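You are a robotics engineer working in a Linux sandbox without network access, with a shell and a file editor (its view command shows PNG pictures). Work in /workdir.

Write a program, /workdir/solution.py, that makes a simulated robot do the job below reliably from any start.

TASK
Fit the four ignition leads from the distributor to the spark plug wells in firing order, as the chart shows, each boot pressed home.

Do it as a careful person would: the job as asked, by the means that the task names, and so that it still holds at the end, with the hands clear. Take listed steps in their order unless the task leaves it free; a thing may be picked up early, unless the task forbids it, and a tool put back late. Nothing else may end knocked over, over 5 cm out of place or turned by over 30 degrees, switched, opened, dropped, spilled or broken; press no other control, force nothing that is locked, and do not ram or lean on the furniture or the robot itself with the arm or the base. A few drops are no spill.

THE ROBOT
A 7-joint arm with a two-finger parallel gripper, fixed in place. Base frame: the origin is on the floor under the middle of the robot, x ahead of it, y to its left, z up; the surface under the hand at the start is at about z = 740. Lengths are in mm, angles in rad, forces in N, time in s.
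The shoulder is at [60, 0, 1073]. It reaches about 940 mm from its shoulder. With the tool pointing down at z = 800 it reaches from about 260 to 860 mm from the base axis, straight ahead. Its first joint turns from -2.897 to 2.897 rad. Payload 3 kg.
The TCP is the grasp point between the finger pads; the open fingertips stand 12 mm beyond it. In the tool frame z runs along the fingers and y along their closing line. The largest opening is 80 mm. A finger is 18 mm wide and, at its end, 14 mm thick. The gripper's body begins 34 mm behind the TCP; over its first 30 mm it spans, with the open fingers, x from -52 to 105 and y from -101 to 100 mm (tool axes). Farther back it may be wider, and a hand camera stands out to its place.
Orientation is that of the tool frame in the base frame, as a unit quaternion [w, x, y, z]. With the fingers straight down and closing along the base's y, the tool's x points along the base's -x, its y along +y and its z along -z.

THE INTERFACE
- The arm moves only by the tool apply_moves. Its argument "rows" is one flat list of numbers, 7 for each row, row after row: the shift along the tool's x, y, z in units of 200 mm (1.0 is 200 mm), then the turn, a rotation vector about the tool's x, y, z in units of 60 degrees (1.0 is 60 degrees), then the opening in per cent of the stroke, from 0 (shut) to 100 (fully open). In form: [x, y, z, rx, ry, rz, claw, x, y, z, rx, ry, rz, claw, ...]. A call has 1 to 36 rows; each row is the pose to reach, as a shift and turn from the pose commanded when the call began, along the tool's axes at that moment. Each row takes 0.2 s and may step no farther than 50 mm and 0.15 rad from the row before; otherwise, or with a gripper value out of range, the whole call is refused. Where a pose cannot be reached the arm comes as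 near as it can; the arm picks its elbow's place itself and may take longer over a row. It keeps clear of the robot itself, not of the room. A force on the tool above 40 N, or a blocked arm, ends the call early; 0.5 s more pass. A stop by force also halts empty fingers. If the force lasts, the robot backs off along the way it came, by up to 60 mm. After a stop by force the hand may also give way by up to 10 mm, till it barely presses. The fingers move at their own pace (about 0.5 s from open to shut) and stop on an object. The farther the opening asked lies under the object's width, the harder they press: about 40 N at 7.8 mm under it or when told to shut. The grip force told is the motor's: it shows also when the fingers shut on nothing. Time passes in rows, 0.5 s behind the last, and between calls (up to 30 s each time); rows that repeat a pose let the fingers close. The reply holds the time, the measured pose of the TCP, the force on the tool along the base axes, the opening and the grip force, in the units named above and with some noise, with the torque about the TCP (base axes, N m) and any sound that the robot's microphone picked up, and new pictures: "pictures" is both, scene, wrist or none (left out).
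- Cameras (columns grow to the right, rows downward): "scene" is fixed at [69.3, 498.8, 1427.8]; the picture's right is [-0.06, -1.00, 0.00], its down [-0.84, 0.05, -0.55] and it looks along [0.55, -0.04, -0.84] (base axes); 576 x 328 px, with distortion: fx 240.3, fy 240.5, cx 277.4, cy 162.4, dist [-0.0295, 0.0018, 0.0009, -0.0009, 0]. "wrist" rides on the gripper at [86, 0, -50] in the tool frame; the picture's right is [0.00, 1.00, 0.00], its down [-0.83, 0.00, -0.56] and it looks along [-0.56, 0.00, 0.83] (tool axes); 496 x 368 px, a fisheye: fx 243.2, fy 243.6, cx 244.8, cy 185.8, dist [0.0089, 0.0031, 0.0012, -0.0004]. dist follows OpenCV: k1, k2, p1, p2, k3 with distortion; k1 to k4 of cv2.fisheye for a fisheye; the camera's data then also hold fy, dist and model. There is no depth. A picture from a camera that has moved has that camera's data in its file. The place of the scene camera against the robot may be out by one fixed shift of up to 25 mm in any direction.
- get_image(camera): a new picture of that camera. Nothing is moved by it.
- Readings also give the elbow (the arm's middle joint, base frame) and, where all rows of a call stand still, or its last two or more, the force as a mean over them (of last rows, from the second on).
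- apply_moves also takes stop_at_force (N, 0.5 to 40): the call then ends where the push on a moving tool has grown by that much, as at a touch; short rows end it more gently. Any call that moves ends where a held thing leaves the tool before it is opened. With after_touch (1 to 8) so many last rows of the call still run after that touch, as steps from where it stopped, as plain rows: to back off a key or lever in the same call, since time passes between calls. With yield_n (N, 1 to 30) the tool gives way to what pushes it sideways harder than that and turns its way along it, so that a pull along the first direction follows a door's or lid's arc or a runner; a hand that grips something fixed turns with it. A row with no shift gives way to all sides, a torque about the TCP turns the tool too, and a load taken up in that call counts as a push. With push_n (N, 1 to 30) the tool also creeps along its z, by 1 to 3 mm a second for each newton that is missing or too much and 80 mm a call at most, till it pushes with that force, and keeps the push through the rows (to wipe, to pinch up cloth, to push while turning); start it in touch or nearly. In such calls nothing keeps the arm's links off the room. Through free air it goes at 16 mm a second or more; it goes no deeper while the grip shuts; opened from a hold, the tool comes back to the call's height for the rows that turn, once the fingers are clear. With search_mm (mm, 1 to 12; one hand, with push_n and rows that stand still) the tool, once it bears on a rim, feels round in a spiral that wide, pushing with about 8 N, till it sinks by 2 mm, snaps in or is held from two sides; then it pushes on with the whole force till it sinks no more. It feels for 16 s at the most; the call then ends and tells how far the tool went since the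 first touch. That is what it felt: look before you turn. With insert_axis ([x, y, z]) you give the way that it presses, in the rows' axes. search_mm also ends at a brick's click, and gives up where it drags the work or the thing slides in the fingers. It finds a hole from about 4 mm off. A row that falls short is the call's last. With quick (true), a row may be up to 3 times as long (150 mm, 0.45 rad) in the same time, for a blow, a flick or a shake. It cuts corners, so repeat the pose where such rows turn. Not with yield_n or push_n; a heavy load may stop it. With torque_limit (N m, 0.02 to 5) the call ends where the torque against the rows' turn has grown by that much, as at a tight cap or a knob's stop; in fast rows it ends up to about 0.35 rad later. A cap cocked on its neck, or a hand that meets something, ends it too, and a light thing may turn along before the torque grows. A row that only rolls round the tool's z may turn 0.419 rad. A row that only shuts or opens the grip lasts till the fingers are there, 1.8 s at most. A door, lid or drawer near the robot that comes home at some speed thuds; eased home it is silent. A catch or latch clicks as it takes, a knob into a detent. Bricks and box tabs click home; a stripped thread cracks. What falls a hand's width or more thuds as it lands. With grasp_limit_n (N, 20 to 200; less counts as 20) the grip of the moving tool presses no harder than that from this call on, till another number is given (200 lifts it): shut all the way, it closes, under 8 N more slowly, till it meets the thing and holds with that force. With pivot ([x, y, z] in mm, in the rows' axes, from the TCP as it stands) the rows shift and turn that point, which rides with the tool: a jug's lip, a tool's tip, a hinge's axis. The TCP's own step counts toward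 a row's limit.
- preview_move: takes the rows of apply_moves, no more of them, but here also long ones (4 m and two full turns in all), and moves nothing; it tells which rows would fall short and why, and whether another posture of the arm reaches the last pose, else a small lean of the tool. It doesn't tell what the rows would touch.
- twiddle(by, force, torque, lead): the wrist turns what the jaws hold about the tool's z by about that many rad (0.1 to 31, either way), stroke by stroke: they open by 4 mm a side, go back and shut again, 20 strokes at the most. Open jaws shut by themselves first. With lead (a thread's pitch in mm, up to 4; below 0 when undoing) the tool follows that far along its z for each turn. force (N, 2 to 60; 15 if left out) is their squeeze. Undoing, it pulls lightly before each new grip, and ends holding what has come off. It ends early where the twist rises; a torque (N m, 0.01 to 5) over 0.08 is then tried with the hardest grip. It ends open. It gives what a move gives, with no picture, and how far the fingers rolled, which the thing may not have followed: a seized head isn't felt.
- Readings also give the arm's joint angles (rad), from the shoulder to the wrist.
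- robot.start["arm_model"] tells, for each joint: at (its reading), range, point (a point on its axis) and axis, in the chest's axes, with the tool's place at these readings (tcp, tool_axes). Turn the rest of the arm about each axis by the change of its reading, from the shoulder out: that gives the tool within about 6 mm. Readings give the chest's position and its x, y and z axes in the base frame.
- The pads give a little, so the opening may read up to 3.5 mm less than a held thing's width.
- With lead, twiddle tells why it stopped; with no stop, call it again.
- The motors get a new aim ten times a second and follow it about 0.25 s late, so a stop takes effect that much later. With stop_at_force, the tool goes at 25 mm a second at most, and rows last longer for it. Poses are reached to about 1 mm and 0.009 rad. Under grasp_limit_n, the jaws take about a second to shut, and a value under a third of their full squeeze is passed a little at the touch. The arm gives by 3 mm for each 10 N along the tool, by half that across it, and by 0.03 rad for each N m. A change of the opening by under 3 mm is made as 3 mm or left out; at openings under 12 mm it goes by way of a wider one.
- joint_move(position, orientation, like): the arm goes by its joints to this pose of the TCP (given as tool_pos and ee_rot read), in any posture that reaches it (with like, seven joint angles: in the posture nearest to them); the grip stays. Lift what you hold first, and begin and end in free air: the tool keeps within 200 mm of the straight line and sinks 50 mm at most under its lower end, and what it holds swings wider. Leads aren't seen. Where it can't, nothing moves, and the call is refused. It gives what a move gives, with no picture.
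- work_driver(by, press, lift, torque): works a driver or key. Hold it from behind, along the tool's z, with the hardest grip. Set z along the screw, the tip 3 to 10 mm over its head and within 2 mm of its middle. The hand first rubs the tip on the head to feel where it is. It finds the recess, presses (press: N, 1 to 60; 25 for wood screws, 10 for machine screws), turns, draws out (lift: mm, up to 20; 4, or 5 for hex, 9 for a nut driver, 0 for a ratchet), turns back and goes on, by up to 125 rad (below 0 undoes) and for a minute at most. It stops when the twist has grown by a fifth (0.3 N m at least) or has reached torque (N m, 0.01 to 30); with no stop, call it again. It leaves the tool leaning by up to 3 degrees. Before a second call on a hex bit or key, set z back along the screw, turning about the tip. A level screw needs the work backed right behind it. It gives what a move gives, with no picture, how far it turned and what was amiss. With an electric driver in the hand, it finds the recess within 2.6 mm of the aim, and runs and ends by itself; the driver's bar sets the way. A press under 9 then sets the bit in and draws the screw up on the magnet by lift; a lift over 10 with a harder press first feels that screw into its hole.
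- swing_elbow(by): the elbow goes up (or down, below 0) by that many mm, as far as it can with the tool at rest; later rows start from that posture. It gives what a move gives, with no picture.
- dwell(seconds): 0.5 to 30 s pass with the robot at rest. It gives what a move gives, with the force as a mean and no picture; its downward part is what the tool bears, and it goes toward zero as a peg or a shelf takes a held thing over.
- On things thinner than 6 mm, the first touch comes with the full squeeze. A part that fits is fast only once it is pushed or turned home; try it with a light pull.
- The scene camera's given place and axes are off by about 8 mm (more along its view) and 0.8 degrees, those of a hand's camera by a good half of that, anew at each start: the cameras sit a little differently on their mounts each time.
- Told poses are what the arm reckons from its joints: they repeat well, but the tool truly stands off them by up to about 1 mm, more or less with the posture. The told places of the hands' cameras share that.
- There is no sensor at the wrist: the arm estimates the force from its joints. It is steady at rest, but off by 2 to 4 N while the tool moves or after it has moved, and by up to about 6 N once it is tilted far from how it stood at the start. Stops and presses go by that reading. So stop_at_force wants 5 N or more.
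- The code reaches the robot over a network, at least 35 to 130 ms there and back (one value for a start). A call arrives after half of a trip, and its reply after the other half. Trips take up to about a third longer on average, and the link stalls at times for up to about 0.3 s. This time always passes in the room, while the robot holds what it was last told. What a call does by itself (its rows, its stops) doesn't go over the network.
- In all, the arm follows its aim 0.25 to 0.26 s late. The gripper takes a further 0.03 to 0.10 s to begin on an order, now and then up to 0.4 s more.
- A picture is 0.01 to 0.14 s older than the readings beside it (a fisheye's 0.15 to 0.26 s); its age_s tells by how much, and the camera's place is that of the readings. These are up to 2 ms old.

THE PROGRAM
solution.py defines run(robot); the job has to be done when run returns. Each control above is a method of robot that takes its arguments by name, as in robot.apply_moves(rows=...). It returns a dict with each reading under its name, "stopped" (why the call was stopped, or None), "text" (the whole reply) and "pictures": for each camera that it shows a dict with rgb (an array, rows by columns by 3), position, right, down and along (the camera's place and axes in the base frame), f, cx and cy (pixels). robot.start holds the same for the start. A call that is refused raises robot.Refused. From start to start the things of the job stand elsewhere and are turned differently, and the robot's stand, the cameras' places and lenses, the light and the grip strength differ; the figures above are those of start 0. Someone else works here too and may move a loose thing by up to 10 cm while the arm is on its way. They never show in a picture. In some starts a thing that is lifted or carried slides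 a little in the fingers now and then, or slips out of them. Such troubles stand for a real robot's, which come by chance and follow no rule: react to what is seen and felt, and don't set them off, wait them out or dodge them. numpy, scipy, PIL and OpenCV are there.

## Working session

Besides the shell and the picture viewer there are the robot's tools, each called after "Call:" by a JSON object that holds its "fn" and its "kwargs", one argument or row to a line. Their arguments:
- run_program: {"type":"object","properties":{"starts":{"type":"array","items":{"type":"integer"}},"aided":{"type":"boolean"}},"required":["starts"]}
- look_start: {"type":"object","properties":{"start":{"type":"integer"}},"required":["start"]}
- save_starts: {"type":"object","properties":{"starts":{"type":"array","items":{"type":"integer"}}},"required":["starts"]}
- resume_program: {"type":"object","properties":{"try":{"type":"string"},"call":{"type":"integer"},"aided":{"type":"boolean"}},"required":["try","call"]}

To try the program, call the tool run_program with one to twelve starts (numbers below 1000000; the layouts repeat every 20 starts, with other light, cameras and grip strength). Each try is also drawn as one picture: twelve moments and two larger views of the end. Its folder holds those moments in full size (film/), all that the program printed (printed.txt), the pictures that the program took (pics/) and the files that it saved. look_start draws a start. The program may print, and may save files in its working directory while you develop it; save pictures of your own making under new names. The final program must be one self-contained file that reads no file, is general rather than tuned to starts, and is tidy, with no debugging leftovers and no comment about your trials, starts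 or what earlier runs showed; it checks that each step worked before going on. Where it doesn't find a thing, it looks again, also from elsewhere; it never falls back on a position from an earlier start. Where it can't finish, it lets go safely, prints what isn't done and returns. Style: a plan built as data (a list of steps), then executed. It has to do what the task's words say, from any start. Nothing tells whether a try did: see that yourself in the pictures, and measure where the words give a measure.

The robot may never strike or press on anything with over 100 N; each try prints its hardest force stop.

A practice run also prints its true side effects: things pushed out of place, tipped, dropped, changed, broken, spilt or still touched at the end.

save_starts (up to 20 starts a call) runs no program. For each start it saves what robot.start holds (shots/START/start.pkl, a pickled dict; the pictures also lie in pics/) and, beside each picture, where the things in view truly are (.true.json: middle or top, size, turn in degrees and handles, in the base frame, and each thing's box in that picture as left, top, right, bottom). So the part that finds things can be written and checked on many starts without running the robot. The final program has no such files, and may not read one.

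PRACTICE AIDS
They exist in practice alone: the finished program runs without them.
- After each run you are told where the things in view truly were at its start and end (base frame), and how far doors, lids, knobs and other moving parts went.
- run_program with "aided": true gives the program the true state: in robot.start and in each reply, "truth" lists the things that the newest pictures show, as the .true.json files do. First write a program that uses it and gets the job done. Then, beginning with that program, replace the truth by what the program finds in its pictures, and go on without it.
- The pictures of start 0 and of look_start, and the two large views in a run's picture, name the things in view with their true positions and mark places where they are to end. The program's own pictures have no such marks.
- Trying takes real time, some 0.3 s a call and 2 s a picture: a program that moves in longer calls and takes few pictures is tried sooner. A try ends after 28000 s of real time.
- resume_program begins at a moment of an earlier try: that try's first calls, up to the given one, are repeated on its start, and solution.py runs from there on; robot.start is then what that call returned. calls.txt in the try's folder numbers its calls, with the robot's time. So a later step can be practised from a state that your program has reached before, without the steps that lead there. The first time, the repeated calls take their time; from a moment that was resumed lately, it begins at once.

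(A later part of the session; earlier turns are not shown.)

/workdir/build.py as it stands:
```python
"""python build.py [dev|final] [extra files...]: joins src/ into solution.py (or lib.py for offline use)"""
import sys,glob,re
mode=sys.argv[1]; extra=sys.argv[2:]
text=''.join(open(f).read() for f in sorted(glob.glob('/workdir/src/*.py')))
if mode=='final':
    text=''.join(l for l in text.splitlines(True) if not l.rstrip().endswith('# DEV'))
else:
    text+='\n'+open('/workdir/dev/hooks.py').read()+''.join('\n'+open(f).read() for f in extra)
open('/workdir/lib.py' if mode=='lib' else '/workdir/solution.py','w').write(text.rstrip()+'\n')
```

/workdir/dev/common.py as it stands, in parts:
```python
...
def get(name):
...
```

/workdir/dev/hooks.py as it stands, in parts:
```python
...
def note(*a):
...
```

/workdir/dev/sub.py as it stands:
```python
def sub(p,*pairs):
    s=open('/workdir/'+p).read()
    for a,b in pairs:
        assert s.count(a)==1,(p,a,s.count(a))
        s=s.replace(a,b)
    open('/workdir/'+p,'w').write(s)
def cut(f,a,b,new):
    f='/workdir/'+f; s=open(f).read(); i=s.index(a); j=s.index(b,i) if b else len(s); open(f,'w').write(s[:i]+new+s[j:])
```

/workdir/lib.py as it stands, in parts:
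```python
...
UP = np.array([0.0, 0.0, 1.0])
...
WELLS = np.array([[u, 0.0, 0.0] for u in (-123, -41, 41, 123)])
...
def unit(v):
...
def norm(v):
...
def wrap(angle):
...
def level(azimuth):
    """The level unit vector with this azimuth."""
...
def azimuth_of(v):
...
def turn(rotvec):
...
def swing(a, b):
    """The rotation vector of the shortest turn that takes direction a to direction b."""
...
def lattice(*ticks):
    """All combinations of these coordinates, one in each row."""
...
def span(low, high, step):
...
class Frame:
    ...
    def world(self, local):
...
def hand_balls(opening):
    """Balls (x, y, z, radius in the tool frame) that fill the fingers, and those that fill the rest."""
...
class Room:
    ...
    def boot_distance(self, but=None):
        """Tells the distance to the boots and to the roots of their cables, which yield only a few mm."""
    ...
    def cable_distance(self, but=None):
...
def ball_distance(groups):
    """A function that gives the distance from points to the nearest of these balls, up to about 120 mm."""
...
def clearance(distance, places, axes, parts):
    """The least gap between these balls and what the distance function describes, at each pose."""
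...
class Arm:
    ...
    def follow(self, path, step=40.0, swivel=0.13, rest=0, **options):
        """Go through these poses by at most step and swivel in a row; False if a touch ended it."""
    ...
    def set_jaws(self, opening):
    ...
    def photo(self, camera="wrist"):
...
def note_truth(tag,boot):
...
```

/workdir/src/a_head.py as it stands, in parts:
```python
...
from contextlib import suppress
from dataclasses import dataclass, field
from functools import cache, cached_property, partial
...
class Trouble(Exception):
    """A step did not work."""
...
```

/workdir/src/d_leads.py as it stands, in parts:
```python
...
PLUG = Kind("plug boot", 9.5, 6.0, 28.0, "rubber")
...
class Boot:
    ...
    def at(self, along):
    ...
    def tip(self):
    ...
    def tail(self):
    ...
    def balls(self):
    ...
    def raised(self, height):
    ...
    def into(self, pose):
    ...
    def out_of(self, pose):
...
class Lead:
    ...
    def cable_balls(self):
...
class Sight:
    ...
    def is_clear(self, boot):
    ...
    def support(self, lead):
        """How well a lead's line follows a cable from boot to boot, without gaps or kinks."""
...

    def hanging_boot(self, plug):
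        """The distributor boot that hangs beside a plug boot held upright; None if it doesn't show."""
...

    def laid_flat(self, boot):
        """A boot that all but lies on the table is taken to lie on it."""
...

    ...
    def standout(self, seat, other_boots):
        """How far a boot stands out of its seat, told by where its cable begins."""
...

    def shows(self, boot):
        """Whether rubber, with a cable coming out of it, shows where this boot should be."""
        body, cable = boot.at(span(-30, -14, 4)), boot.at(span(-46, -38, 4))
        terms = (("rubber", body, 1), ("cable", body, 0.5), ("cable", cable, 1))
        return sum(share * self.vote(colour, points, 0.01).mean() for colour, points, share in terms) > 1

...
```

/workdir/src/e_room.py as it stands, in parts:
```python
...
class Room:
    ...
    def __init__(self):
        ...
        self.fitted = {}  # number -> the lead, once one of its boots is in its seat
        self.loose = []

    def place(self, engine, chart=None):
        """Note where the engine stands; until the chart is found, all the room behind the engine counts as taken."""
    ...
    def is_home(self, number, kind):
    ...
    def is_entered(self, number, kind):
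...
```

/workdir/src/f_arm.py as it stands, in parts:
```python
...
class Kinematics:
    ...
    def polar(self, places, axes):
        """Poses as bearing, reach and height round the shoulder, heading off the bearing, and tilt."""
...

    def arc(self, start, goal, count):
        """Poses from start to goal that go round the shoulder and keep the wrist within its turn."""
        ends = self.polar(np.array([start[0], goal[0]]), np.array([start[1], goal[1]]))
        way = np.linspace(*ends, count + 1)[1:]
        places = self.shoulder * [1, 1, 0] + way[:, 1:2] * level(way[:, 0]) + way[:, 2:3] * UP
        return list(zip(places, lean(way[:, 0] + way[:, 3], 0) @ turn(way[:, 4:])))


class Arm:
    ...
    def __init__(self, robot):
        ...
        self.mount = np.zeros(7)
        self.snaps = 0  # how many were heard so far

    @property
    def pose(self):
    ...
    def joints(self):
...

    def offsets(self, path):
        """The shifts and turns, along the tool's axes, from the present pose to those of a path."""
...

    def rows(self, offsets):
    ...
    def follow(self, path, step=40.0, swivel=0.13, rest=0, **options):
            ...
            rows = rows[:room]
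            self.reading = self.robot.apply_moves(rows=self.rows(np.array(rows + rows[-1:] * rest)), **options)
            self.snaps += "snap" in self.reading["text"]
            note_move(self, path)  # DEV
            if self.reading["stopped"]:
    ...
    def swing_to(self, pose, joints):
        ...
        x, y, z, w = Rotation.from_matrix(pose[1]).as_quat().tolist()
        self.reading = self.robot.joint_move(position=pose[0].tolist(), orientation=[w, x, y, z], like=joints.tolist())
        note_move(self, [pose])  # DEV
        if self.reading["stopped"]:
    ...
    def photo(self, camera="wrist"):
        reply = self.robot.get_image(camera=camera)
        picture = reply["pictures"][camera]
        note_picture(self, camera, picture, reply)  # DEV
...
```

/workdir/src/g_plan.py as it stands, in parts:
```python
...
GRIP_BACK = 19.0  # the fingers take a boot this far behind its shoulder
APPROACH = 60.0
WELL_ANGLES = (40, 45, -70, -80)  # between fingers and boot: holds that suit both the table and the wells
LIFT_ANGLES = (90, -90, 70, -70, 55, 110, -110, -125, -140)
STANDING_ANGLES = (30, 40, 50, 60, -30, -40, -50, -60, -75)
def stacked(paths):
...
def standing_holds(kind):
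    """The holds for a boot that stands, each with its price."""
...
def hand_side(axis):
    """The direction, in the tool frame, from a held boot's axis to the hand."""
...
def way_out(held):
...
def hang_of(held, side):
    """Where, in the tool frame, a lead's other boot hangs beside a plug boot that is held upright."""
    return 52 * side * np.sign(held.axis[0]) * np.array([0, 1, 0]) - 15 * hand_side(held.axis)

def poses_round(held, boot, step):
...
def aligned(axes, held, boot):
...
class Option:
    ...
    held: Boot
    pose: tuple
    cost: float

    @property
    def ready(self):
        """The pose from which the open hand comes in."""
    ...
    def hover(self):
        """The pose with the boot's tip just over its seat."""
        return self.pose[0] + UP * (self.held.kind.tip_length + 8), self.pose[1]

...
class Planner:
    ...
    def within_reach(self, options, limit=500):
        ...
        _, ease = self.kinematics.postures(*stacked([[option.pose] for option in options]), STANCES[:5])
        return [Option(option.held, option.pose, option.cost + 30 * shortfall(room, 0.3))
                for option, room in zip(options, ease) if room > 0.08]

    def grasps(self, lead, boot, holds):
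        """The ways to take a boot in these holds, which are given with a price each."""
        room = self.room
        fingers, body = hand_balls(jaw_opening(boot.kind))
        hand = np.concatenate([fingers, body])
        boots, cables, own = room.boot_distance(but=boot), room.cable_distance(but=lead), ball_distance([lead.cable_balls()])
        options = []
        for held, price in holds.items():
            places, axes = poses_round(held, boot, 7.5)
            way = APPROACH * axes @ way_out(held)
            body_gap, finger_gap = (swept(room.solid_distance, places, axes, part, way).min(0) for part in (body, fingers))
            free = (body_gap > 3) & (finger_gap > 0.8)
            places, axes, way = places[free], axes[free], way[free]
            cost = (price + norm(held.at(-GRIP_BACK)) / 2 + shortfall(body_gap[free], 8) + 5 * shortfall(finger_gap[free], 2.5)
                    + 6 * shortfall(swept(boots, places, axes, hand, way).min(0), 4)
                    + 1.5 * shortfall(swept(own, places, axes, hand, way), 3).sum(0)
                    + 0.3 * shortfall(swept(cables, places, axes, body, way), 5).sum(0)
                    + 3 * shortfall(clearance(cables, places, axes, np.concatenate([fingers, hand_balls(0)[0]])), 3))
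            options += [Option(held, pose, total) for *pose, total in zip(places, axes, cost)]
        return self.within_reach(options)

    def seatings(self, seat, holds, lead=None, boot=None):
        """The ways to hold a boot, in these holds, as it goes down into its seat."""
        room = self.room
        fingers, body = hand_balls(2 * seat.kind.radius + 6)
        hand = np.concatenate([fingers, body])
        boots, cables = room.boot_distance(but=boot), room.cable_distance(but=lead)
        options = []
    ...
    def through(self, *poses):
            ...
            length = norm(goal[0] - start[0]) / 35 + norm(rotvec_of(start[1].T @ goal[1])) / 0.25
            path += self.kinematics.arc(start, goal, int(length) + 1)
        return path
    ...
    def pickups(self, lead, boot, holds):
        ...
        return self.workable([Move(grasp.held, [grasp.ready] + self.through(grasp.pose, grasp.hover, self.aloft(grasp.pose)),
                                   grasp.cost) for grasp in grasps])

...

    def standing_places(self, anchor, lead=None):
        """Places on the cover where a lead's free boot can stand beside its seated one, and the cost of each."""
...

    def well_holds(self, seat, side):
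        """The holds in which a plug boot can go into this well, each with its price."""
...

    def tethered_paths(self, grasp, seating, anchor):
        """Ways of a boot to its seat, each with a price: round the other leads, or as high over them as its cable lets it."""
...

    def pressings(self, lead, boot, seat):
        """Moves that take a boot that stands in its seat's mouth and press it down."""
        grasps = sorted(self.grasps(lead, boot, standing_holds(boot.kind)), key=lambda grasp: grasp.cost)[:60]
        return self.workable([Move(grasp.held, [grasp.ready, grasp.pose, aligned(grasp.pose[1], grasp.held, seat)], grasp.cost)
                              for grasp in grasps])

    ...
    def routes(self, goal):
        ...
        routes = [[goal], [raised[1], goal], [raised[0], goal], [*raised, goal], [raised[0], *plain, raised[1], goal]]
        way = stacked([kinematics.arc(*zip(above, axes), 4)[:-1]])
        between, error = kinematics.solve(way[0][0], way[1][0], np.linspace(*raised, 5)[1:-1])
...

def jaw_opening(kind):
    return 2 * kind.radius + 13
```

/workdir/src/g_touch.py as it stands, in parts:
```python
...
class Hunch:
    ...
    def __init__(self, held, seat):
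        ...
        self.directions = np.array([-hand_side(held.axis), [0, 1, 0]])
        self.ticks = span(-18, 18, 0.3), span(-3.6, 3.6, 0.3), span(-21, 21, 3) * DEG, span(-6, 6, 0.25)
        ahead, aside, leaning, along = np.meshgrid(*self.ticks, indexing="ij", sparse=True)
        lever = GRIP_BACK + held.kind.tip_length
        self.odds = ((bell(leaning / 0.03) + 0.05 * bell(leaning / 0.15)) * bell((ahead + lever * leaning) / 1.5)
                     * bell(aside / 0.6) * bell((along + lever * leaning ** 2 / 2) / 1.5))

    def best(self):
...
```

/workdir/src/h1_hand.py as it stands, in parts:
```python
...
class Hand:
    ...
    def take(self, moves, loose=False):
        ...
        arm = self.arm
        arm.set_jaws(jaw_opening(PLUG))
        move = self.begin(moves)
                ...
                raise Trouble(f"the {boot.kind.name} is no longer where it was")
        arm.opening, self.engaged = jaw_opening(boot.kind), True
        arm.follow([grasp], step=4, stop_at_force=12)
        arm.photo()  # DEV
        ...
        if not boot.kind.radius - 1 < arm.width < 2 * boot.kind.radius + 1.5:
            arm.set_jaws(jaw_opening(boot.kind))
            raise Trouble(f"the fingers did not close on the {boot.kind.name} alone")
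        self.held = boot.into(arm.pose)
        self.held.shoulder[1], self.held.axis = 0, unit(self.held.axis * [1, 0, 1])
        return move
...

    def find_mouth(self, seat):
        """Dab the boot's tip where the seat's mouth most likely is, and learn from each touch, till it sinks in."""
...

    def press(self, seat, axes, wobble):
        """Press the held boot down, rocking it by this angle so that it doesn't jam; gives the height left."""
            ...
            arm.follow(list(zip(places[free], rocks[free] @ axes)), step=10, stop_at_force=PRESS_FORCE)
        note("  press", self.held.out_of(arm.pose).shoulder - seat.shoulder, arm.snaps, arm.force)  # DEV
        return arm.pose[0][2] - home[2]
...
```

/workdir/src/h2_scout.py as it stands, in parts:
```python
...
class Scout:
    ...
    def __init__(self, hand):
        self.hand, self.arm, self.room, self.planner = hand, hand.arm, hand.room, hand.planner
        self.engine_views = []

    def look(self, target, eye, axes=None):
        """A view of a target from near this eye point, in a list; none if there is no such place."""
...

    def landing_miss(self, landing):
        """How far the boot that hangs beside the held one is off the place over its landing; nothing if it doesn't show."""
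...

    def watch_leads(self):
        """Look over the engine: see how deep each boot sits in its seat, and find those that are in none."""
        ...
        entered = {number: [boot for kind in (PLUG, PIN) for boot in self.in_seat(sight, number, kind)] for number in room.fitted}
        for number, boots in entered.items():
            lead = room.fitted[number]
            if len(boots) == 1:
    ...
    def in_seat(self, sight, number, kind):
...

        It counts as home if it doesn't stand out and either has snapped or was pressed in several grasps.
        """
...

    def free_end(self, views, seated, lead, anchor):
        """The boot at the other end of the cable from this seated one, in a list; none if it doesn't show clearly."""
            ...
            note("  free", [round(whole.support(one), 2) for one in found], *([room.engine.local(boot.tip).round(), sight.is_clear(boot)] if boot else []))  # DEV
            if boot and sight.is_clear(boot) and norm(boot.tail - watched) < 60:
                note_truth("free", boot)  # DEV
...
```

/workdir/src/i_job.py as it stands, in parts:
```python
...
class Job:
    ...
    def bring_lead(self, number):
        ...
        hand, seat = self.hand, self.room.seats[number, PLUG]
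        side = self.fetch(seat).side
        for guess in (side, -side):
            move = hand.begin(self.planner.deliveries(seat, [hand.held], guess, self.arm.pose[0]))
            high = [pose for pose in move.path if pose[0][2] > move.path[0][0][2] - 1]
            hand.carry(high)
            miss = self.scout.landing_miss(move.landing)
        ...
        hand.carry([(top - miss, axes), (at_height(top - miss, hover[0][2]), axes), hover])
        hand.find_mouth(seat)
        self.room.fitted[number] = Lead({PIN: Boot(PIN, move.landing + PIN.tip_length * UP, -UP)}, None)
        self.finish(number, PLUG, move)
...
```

```bash
cd /workdir && cp -r src tmp/src_017 && cat > tmp/e1.py <<'E'
import sys; sys.path.insert(0,'dev')
from sub import *
sub('src/f_arm.py',
('''    def arc(self, start, goal, count):
        """Poses from start to goal that go round the shoulder and keep the wrist within its turn."""
        ends = self.polar(np.array([start[0], goal[0]]), np.array([start[1], goal[1]]))
        way = np.linspace(*ends, count + 1)[1:]
''','''    def arc(self, start, goal, shares):
        """Poses at these shares of a way that goes round the shoulder and keeps the wrist within its turn."""
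        first, last = self.polar(np.array([start[0], goal[0]]), np.array([start[1], goal[1]]))
        way = first + np.outer(shares, last - first)
'''),
('''        self.snaps = 0  # how many were heard so far
''','''        self.heard = Counter()  # how many boots have snapped home and popped out so far
'''),
('''            self.reading = self.robot.apply_moves(rows=self.rows(np.array(rows + rows[-1:] * rest)), **options)
            self.snaps += "snap" in self.reading["text"]
''','''            self.reading = self.listen(self.robot.apply_moves(rows=self.rows(np.array(rows + rows[-1:] * rest)), **options))
'''),
('''        self.reading = self.robot.joint_move(position=pose[0].tolist(), orientation=[w, x, y, z], like=joints.tolist())
''','''        self.reading = self.listen(self.robot.joint_move(position=pose[0].tolist(), orientation=[w, x, y, z], like=joints.tolist()))
'''),
('''        reply = self.robot.get_image(camera=camera)
''','''        reply = self.listen(self.robot.get_image(camera=camera))
'''),
('''    def offsets(self, path):''','''    def listen(self, reply):
        self.heard.update(sound for sound in ("snap", "pop") if sound in reply["text"])
        return reply

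    def offsets(self, path):'''))
s=open('src/h1_hand.py').read().replace('arm.snaps','arm.heard["snap"]'); open('src/h1_hand.py','w').write(s)
sub('src/g_plan.py',
('path += self.kinematics.arc(start, goal, int(length) + 1)','path += self.kinematics.arc(start, goal, np.linspace(0, 1, int(length) + 2)[1:])'),
('kinematics.arc(*zip(above, axes), 4)[:-1]','kinematics.arc(*zip(above, axes), (0.25, 0.5, 0.75))'),
('return 52 * side * np.sign(held.axis[0]) * np.array([0, 1, 0]) - 15 * hand_side(held.axis)','return 54 * side * np.sign(held.axis[0]) * np.array([0, 1, 0]) - 12 * hand_side(held.axis)'),
('(self.held.kind.tip_length + 8), self.pose[1]','(self.held.kind.tip_length + 14), self.pose[1]'),
)
cut('src/g_plan.py','    def standing_places(','    def well_holds(','''    def standing_places(self, seat):
        """Places where a lead's free boot can stand beside this seat, on the cover or off its ends, and the cost of each."""
        room = self.room
        on_top = lattice(span(-150, 150, 4), span(-36, 36, 4), [0])
        local = np.concatenate([on_top, lattice((-188, 188), span(-28, 28, 4), [-58])])
        spots = room.engine.world(local)
        apart = norm((spots - seat.shoulder)[:, :2]) - 10 * (local[:, 2] < 0)
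        column = spots[:, None] + span(30, 180, 30)[:, None] * UP
        others = ball_distance([boot.balls() for lead in room.leads for boot in lead.boots.values()])
        cost = (shortfall(apart, 48) + shortfall(58, apart) / 2 + 0.7 * shortfall(others(spots + 20 * UP), 32)
                + 0.15 * shortfall(room.cable_distance()(column), 20).sum(1) + 0.1 * np.abs(local[:, 1] + 8)
                + 0.3 * shortfall(norm(local[:, None] - WELLS).min(1), 14))
        cost[:len(on_top)] += 0.6 * shortfall(([158, 45] - np.abs(on_top[:, :2])).min(1), 26)
        return spots[cost < cost.min() + 25], cost[cost < cost.min() + 25]

    def landings(self, seat, holds, side):
        """Ways to seat a plug boot, each with a place for the other boot, which hangs to this side of it."""
        spots, costs = self.standing_places(seat)
        options = []
        for seating in self.seatings(seat, holds):
            twist = wrap(azimuth_of(spots - seat.shoulder) - azimuth_of(seating.pose[1] @ hang_of(seating.held, side)))
            cost = costs + 20 * shortfall(0.2, np.abs(twist))
            options.append((Option(seating.held, seating.pose, seating.cost + cost.min()), spots[cost.argmin()]))
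        return sorted(options, key=lambda pair: pair[0].cost)

    def deliveries(self, seat, holds, side, start):
        """Moves that bring a lifted plug boot down in front of the other leads to its well, and set its other boot down."""
        engine, moves = self.room.engine, []
        gate = at_height(engine.world([np.clip(engine.local(start)[0], -230, 230), -50, 0]), start[2])
        for seating, spot in self.landings(seat, holds, side):
            held, (end, axes) = seating.held, seating.pose
            if sum(move.held is held for move in moves) < 12:
                over = spot - axes @ (held.tip + hang_of(held, side))
                before = over - 45 * engine.axes[:, 1]
                bearings = azimuth_of(np.array([start, gate, end]) - self.kinematics.shoulder)
                first, second = turn(np.outer(bearings[:2] - bearings[2], UP)) @ axes
                descent = (before, start[2]), (before, end[2] + 190), (over, end[2] + 125), (over, seating.hover[0][2])
                path = self.through((start, turn(swing(first[:, 2], -UP)) @ first), (gate, second),
                                    *((at_height(*knot), axes) for knot in descent), seating.hover)
                moves.append(Move(held, path + [seating.pose], seating.cost, landing=spot))
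        return self.workable(moves)

''')
cut('src/g_plan.py','    def tethered_paths(','    def pressings(','''    def tethered_paths(self, grasp, seating, anchor, sweep, upright):
        """Ways of a boot to its seat, each with a price: round its anchor by this sweep, as high as its cable lets it."""
        (start, start_axes), (end, end_axes) = grasp.pose, seating.pose
        top = 55 + max([end[2]] + [lead.line[:, 2].max() for lead in self.room.leads if anchor not in lead.boots.values()])
        first, chord = ((place - anchor.tail) * [1, 1, 0] for place in (start, end))
        for detour, beyond in product((0, 70, -70), (0, 45)):
            via = 0.7 * chord + detour * unit(np.cross(UP, chord))
            angles = azimuth_of(first) + span(0.25, 0.75, 0.25) * (sweep + wrap(azimuth_of(via) - azimuth_of(chord)))
            track = np.array([first, *max(norm(first), 60) * level(angles), via, chord + beyond * end_axes @ hand_side(grasp.held)])
            progress = np.cumsum(np.append(0, norm(np.diff(track, axis=0)) / 100 + np.abs(wrap(np.diff(azimuth_of(track))))))
            rises = np.minimum(235 * np.sqrt(np.maximum(1 - (norm(track) / 275) ** 2, 0.07)), top - anchor.tail[2])
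            turns = [turn(upright * swing(axes[:, 2], -UP)) @ axes
                     for _, axes in self.kinematics.arc(grasp.pose, seating.pose, progress / progress[-1])]
            way = self.through(grasp.pose, (start + 40 * UP, start_axes), *zip(anchor.tail + track + rises[:, None] * UP, turns),
                               (seating.hover[0] + 20 * UP, end_axes), seating.hover)
            yield [grasp.ready, *way, seating.pose], (abs(detour) + beyond) / 25 + 2 * upright

    def winding(self, options, anchor):
        """For each option: the wrist's heading, and how far round from straight ahead the cable's fixed end lies."""
        places, axes = (array[:, 0] for array in stacked([[option.pose] for option in options]))
        bearing, _, _, heading = self.kinematics.polar(places, axes).T[:4]
        facing = bearing + heading + np.pi * (options[0].held.axis[0] < 0)
        return facing, wrap(azimuth_of(anchor.tail - places) - facing)

    def pairings(self, grasps, seatings, anchor):
        """The best pairs of a grasp and a seating in one hold, each with its cost and its sweep round the anchor.

        It costs more where the cable has to go round the hand or is left twisted.
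        """
        (facing, aside), (end_facing, end_aside) = self.winding(grasps, anchor), self.winding(seatings, anchor)
        sweep = wrap((end_facing + end_aside)[None] - (facing + aside)[:, None])
        sweep = np.array([sweep, sweep - 2 * np.pi * np.sign(sweep)])
        spin = end_facing[None] - facing[:, None]
        cost = (np.add.outer([option.cost for option in grasps], [option.cost for option in seatings])
                + 25 * (shortfall(1.3, np.abs(aside))[:, None] + shortfall(1.3, np.abs(aside[:, None] + sweep - spin)))
                + 3 * np.abs(spin - 2 * sweep))
        cost += dev_bias(self, grasps[0].held, sweep)  # DEV
        return [(cost[way, i, j], grasps[i], seatings[j], sweep[way, i, j]) for way, i, j in np.argwhere(cost < cost.min() + 40)]

    def transfers(self, lead, boot, seat, anchor):
        """Moves that take a boot to its seat while the lead's other boot, the anchor, is seated."""
        holds = standing_holds(boot.kind)
        grasps = self.grasps(lead, boot, holds)
        seatings = self.seatings(seat, {grasp.held: None for grasp in grasps}, lead, boot)
        note("   options", len(grasps), min([g.cost for g in grasps] + [999]), len(seatings), min([g.cost for g in seatings] + [999]))  # DEV
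        pairs = []
        for held in holds:
            starts, ends = ([option for option in options if option.held is held] for options in (grasps, seatings))
            chosen = []
            for pair in sorted(self.pairings(starts, ends, anchor), key=lambda pair: pair[0]) if starts and ends else ():
                if len(chosen) < 10 and not any(pair[1].is_like(other[1]) and pair[2].is_like(other[2]) for other in chosen):
                    chosen.append(pair)
            pairs += chosen
        boots, cables = self.room.boot_distance(but=boot), self.room.cable_distance(but=lead)
        moves = []
        for (cost, grasp, end, sweep), upright in product(sorted(pairs, key=lambda pair: pair[0])[:60], (0, 1)):
            parts = np.concatenate([*hand_balls(2 * boot.kind.radius), grasp.held.balls()])
            ways = []
            for path, price in self.tethered_paths(grasp, end, anchor, sweep, upright):
                places, axes = (array[0] for array in stacked([path[2:-1]]))
                price += sum(weight * shortfall(clearance(distance, places, axes, parts), 3).sum()
                             for distance, weight in ((boots, 3), (cables, 0.2)))
                ways.append(Move(grasp.held, path, cost + price))
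            moves.append(min(ways, key=lambda move: move.cost))
        return self.workable(moves)

''')
cut('src/i_job.py','        side = self.fetch(seat).side','        hand.find_mouth(seat)\n        self.room.fitted','''        side = self.fetch(seat).side
        move = hand.begin(self.planner.deliveries(seat, [hand.held], side, self.arm.pose[0]))
        dev_carry(self, move)  # DEV
        hand.carry(move.path[:-1])
''')
cut('src/h2_scout.py','    def landing_miss(','    def watch_leads(','')
cut('src/d_leads.py','    def hanging_boot(','    def laid_flat(','')
sub('src/h2_scout.py',('if boot and sight.is_clear(boot) and norm','if boot and (sight.is_clear(boot) or whole.support(best) > 0.45) and norm'))
E
python tmp/e1.py && cat >> dev/hooks.py <<'E'
def dev_bias(planner,held,sweep): return 0
def dev_carry(job,move): note("  landing",job.room.engine.local(move.landing))
E
cat > dev/x1.py <<'E'
VAR={}
def swing_log(job,tag,n=8):
    arm=job.arm; o=[]
    for i in range(n):
        r=arm.robot.get_image(camera='scene'); T=[t for t in r.get('truth') or [] if 'distributor' in t['name']]
        if T:
            t=min(T,key=lambda t:norm(arm.pose[0]-t['centre'])); h=job.hand.held; d=(t['centre']-arm.pose[0])@arm.pose[1]-h.shoulder
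            o.append(f"{r.get('t',0):.1f}:{-d@hand_side(h.axis):.0f},{-np.sign(h.axis[0])*d[1]:.0f},{d@h.axis:.0f}")
        time.sleep(0.08)
    note('SWING',tag,*o)
def dev_carry(job,move):
    note("  landing",job.room.engine.local(move.landing))
    high=[p for p in move.path if p[0][2]>move.path[0][0][2]-1]
    swing_log(job,'begun',6); job.hand.carry(high); swing_log(job,'high',10); time.sleep(4); swing_log(job,'later',6)
    move.path=move.path[len(high)-1:]
def dev_bias(planner,held,sweep):
    if len(planner.room.fitted) in (2,3): return 100*((np.abs(sweep)>np.pi)!=VAR['front'])
    return 0
_run=run
def run(robot):
    global ATTEMPTS
    ATTEMPTS=2
    import os
    note(os.getcwd())
    VAR['front']=round(robot.start['tool_pos'][0],1) in FRONT; note('VAR',VAR)
    _run(robot)
E
python - <<'E'
import tools
print([ (s,tools.load(s)['tool_pos'][0]) for s in range(20)])
open('/workdir/dev/x1.py','a').write('FRONT='+str([round(tools.load(s)['tool_pos'][0],1) for s in (12,3,9,5)])+'\n')
E
python build.py lib; cd dev; time python p1.py 017_12 300 017_11 930 017_15 290 017_15 670
```

```text
[(0, 397.7), (1, 89.0), (2, 396.3), (3, 393.1), (4, 279.1), (5, 422.1), (6, 434.8), (7, 480.1), (8, 238.1), (9, 382.1), (10, 376.9), (11, 119.1), (12, -36.0), (13, 401.3), (14, 391.5), (15, 402.2), (16, 356.5), (17, 359.3), (18, 372.0), (19, 374.6)]
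   options 464 1.87 256 16.45Traceback (most recent call last):
  File "/workdir/dev/p1.py", line 20, in <module>
    M=job.planner.transfers(l,l.boots[PIN],job.room.seats[n,PIN],l.boots[PLUG]); print(name,a,n,len(M),round(time.time()-t0))
  File "/workdir/lib.py", line 1403, in transfers
    for path, price in self.tethered_paths(grasp, end, anchor, sweep, upright):
                       ~~~~~~~~~~~~~~~~~~~^^^^^^^^^^^^^^^^^^^^^^^^^^^^^^^^^^^^
  File "/workdir/lib.py", line 1353, in tethered_paths
    track = np.array([first, *max(norm(first), 60) * level(angles), via, chord + beyond * end_axes @ hand_side(grasp.held)])
                                                                                                     ~~~~~~~~~^^^^^^^^^^^^
  File "/workdir/lib.py", line 1112, in hand_side
    return np.sign(axis[0]) * unit([axis[2], 0, -axis[0]])
                   ~~~~^^^
TypeError: 'Boot' object is not subscriptable

real	0m2.809s
user	0m2.669s
sys	0m0.213s
```

```bash
cd /workdir && sed -i 's/hand_side(grasp.held)\]/hand_side(grasp.held.axis)]/' src/g_plan.py && python build.py lib; cd dev; time python p1.py 017_12 300 017_11 930 017_15 290 017_15 670
```

```text
   options 464 1.87 256 16.45
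017_12 300 1 70 5
  move cost 59.87 alpha -75 [-17.8   0.    6.8] [95, -12, 34] h-98 t[1, 67] -> [-22, 97, 45] h105 t[0, 75] q [0.26 0.7  0.18 1.81 1.05 1.32 0.67]
      [69, 51, 237] h1 t[0, 0]
   options 457 3.93 234 17.93
017_11 930 2 61 5
  move cost 99.57 alpha 30 [ 3.2  0.  20.1] [66, 18, 35] h-33 t[-19, -21] -> [-27, 137, 45] h-82 t[0, -30] q [ 1.91  0.57 -0.84  2.21  1.46  0.27 -0.34]
      [53, 60, 201] h-54 t[-11, -25]
   options 456 1.87 469 2.37
017_15 290 1 71 5
  move cost 13.66 alpha 40 [ 6.6  0.  19.2] [90, -21, 35] h-5 t[7, -41] -> [-24, 104, 45] h-143 t[0, -40] q [-0.95  0.8   1.43  2.72 -2.34  0.74  1.68]
      [73, 49, 239] h103 t[0, 0]
   options 471 11.77 478 0.00
017_15 670 3 107 5
  move cost 45.76 alpha 40 [ 6.6  0.  19.2] [0, 10, 37] h0 t[1, -36] -> [26, 142, 45] h127 t[0, -40] q [-0.62  0.65  1.34  2.57 -2.13  0.54  1.7 ]
      [-2, 58, 224] h70 t[0, 0]
real	0m24.011s
user	0m23.902s
sys	0m0.187s
```

```bash
cd /workdir && cat > tmp/e2.py <<'E'
import sys; sys.path.insert(0,'dev')
from sub import *
sub('src/g_touch.py',
('span(-6, 6, 0.25)','span(-7, 14, 0.35)'),
('''        self.odds = ((bell(leaning / 0.03) + 0.05 * bell(leaning / 0.15)) * bell((ahead + lever * leaning) / 1.5)
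                     * bell(aside / 0.6) * bell((along + lever * leaning ** 2 / 2) / 1.5))
''','''        slide = along + lever * leaning ** 2 / 2
        self.odds = ((bell(leaning / 0.03) + 0.05 * bell(leaning / 0.15)) * bell((ahead + lever * leaning) / 1.5)
                     * bell(aside / 0.6) * (bell(slide / 1.2) + 0.02 * bell(slide / 8)))
'''))
cut('src/h1_hand.py','    def find_mouth(','    def press(self','''    def dab(self, seat, axes, aside=0):
        """Lower the held boot's tip into a seat's mouth, or so far beside it; False if it meets something."""
        arm = self.arm
        home, axes = aligned(axes, self.held, seat)
        rim = home + seat.kind.tip_length * UP + aside * axes[:, 1]
        rise = max(seat.shoulder[2] + (12 if aside else 3.5) - self.held.out_of(arm.pose).tip[2], 0)
        above = arm.pose[0] + rise * UP
        free = arm.follow([(above, arm.pose[1]), (at_height(rim, max(above[2], rim[2] + 3.5)), axes), (rim - DAB_DEPTH * UP, axes)],
                          step=2, swivel=0.04, stop_at_force=10)
        if not arm.holding:
            raise Trouble("the lead slipped out of the fingers")
        return free

    def find_mouth(self, seat):
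        """Dab where the seat's mouth most likely is, and learn from each touch, till the tip sinks in.

        Now and then a dab beside the mouth tells whether the boot has slid along the fingers.
        """
        arm, hunch, axes = self.arm, Hunch(self.held, seat), self.arm.pose[1]
        arm.photo(); note_truth("held", self.held.out_of(arm.pose))  # DEV
        for count in range(24):
            aside = seat.kind.tip_radius + 3.5 if count % 10 == 2 else 0
            free = self.dab(seat, axes, aside)
            note("  try", (hunch.held.out_of(arm.pose).tip - seat.shoulder) @ np.array([np.cross(axes[:, 1], UP), axes[:, 1], UP]).T)  # DEV
            if not aside and (free or self.held.out_of(arm.pose).tip[2] < seat.shoulder[2] - 6):
                return
            if not free:
                hunch.learn(arm.pose)
                self.held = hunch.best()
        raise Trouble("the boot found no way in")

''')
sub('src/h1_hand.py',
('''        arm.opening, self.engaged = jaw_opening(boot.kind), True
''','''        self.room.missed.append(grasp)
        self.engaged = True
        arm.set_jaws(move.opening)
'''),
('''            arm.set_jaws(jaw_opening(boot.kind))
''','''            arm.set_jaws(move.opening)
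'''),
('''        self.held = boot.into(arm.pose)
''','''        self.room.missed.clear()
        self.held = boot.into(arm.pose)
'''),
('arm.set_jaws(jaw_opening(PLUG))','arm.set_jaws(36)'))
sub('src/e_room.py',('''        self.loose = []
''','''        self.loose = []
        self.missed = []  # the poses of the grasps that failed since the last good one
'''))
cut('src/g_plan.py','    def grasps(','    def seatings(','''    def grasps(self, lead, boot, holds):
        """The ways to take a boot in these holds, which are given with a price each."""
        room = self.room
        fingers, body = hand_balls(2 * boot.kind.radius + LEAST_PLAY)
        hand, shutting = np.concatenate([fingers, body]), np.concatenate([fingers, hand_balls(0)[0]])
        cable = lead.cable_balls()
        boots, others, own = room.boot_distance(but=boot), room.cable_distance(but=lead), ball_distance([cable])
        stray = ball_distance([cable[norm(np.cross(cable[:, :3] - boot.shoulder, boot.axis)) > 9]])
        options = []
        for held, price in holds.items():
            places, axes = poses_round(held, boot, 7.5)
            way = APPROACH * axes @ way_out(held)
            body_gap, finger_gap = (swept(room.solid_distance, places, axes, part, way).min(0) for part in (body, fingers))
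            free = (body_gap > 3) & (finger_gap > 0.8)
            places, axes, way = places[free], axes[free], way[free]
            spare = np.clip(swept(boots, places, axes, fingers, way).min(0) - 2, 0, 3)
            cost = (price + norm(held.at(-GRIP_BACK)) / 2 + shortfall(body_gap[free], 8) + 5 * shortfall(finger_gap[free], 2.5)
                    + 8 * shortfall(swept(boots, places, axes, hand, way).min(0), 3) + shortfall(spare, 3)
                    + 1.5 * shortfall(swept(own, places, axes, hand, way), 3).sum(0)
                    + 0.3 * shortfall(swept(others, places, axes, body, way), 5).sum(0)
                    + sum(6 * shortfall(clearance(distance, places, axes, shutting), 2) for distance in (boots, others, stray))
                    + sum((norm(places - missed[0]) < 25) * (15 + 30 * (axes[..., 2] @ missed[1][:, 2] > 0.8)) for missed in room.missed))
            options += [Option(held, pose, total, 2 * (boot.kind.radius + more) + LEAST_PLAY)
                        for *pose, total, more in zip(places, axes, cost, spare)]
        return self.within_reach(options)

''')
sub('src/g_plan.py',
('APPROACH = 60.0\n','APPROACH = 60.0\nLEAST_PLAY = 7.0  # the open jaws are at least this much wider than what they take\n'),
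('''    pose: tuple
    cost: float
''','''    pose: tuple
    cost: float
    opening: float = 0
'''),
('''    cost: float
    joints: np.ndarray = None
''','''    cost: float
    opening: float = 0
    joints: np.ndarray = None
'''),
('''        return [Option(option.held, option.pose, option.cost + 30 * shortfall(room, 0.3))
                for option, room in zip(options, ease) if room > 0.08]''','''        return [replace(option, cost=option.cost + 30 * shortfall(room, 0.3)) for option, room in zip(options, ease) if room > 0.08]'''),
('''                                   grasp.cost) for grasp in grasps])''','''                                   grasp.cost, grasp.opening) for grasp in grasps])'''),
('ways.append(Move(grasp.held, path, cost + price))','ways.append(Move(grasp.held, path, cost + price, grasp.opening))'),
('''aligned(grasp.pose[1], grasp.held, seat)], grasp.cost)
                              for grasp in grasps])''','''aligned(grasp.pose[1], grasp.held, seat)],
                                   grasp.cost, grasp.opening) for grasp in grasps])'''),
('''

def jaw_opening(kind):
    return 2 * kind.radius + 13
''',''))
sub('src/a_head.py',('import dataclass, field','import dataclass, field, replace'))
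sub('src/h2_scout.py',
('''        self.engine_views = []
''','''        self.engine_views = []
        self.pops = 0  # how many had been heard when the seated boots were last looked at
'''),
('''        for number, boots in entered.items():
''','''        self.pops = self.arm.heard["pop"]
        for number, boots in entered.items():
'''))
cut('src/h2_scout.py','        It counts as home if','    def free_end(','''        One that has snapped is home until a pop is heard. Else it must not stand out, and must have been pressed hard.
        """
        room, lead, seat = self.room, self.room.fitted[number], self.room.seats[number, kind]
        if room.is_home(number, kind) and self.arm.heard["pop"] == self.pops and sight.presence(seat) > 0.5:
            return [seat]
        if room.is_entered(number, kind):
            firm = room.is_home(number, kind) or lead.grasps[kind] > 2
            for rise in (sight.standout(seat, room.boot_distance(but=lead.boots[kind])), 0):
                if sight.presence(seat.raised(rise)) > 1:
                    return [seat if firm and rise < HOME_WITHIN else seat.raised(max(rise, HOME_WITHIN))]
        return []

''')
sub('src/d_leads.py',('''    def shows(self, boot):
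        """Whether rubber,''','''    def presence(self, boot):
        """How well (up to 2) rubber,'''),('for colour, points, share in terms) > 1','for colour, points, share in terms)'))
E
python tmp/e2.py; python build.py lib; cd dev; python p1.py 017_11 930 017_15 670 017_4 170; cd ..; python build.py dev dev/x1.py
```

```text
   options 458 3.93 234 17.93
017_11 930 2 63 5
  move cost 97.71 alpha 30 [ 3.2  0.  20.1] [66, 18, 35] h-33 t[-19, -21] -> [-27, 137, 45] h-82 t[0, -30] q [ 1.91  0.57 -0.84  2.21  1.46  0.27 -0.34]
      [53, 60, 201] h-54 t[-11, -25]
   options 471 8.23 478 0.00
017_15 670 3 107 5
  move cost 40.93 alpha 40 [ 6.6  0.  19.2] [0, 10, 37] h0 t[1, -36] -> [26, 142, 45] h127 t[0, -40] q [-0.62  0.65  1.34  2.57 -2.13  0.54  1.7 ]
      [-2, 58, 224] h70 t[0, 0]
   options 448 49.07 378 0.00
017_4 170 0 104 4
  move cost 57.23 alpha 60 [12.8  0.  15.8] [-118, 16, 37] h159 t[-8, -29] -> [27, 98, 45] h90 t[0, -60] q [ 0.97  1.12  0.02  0.72  0.13  1.8  -2.58]
      [-64, 48, 100] h122 t[-4, -46]
```

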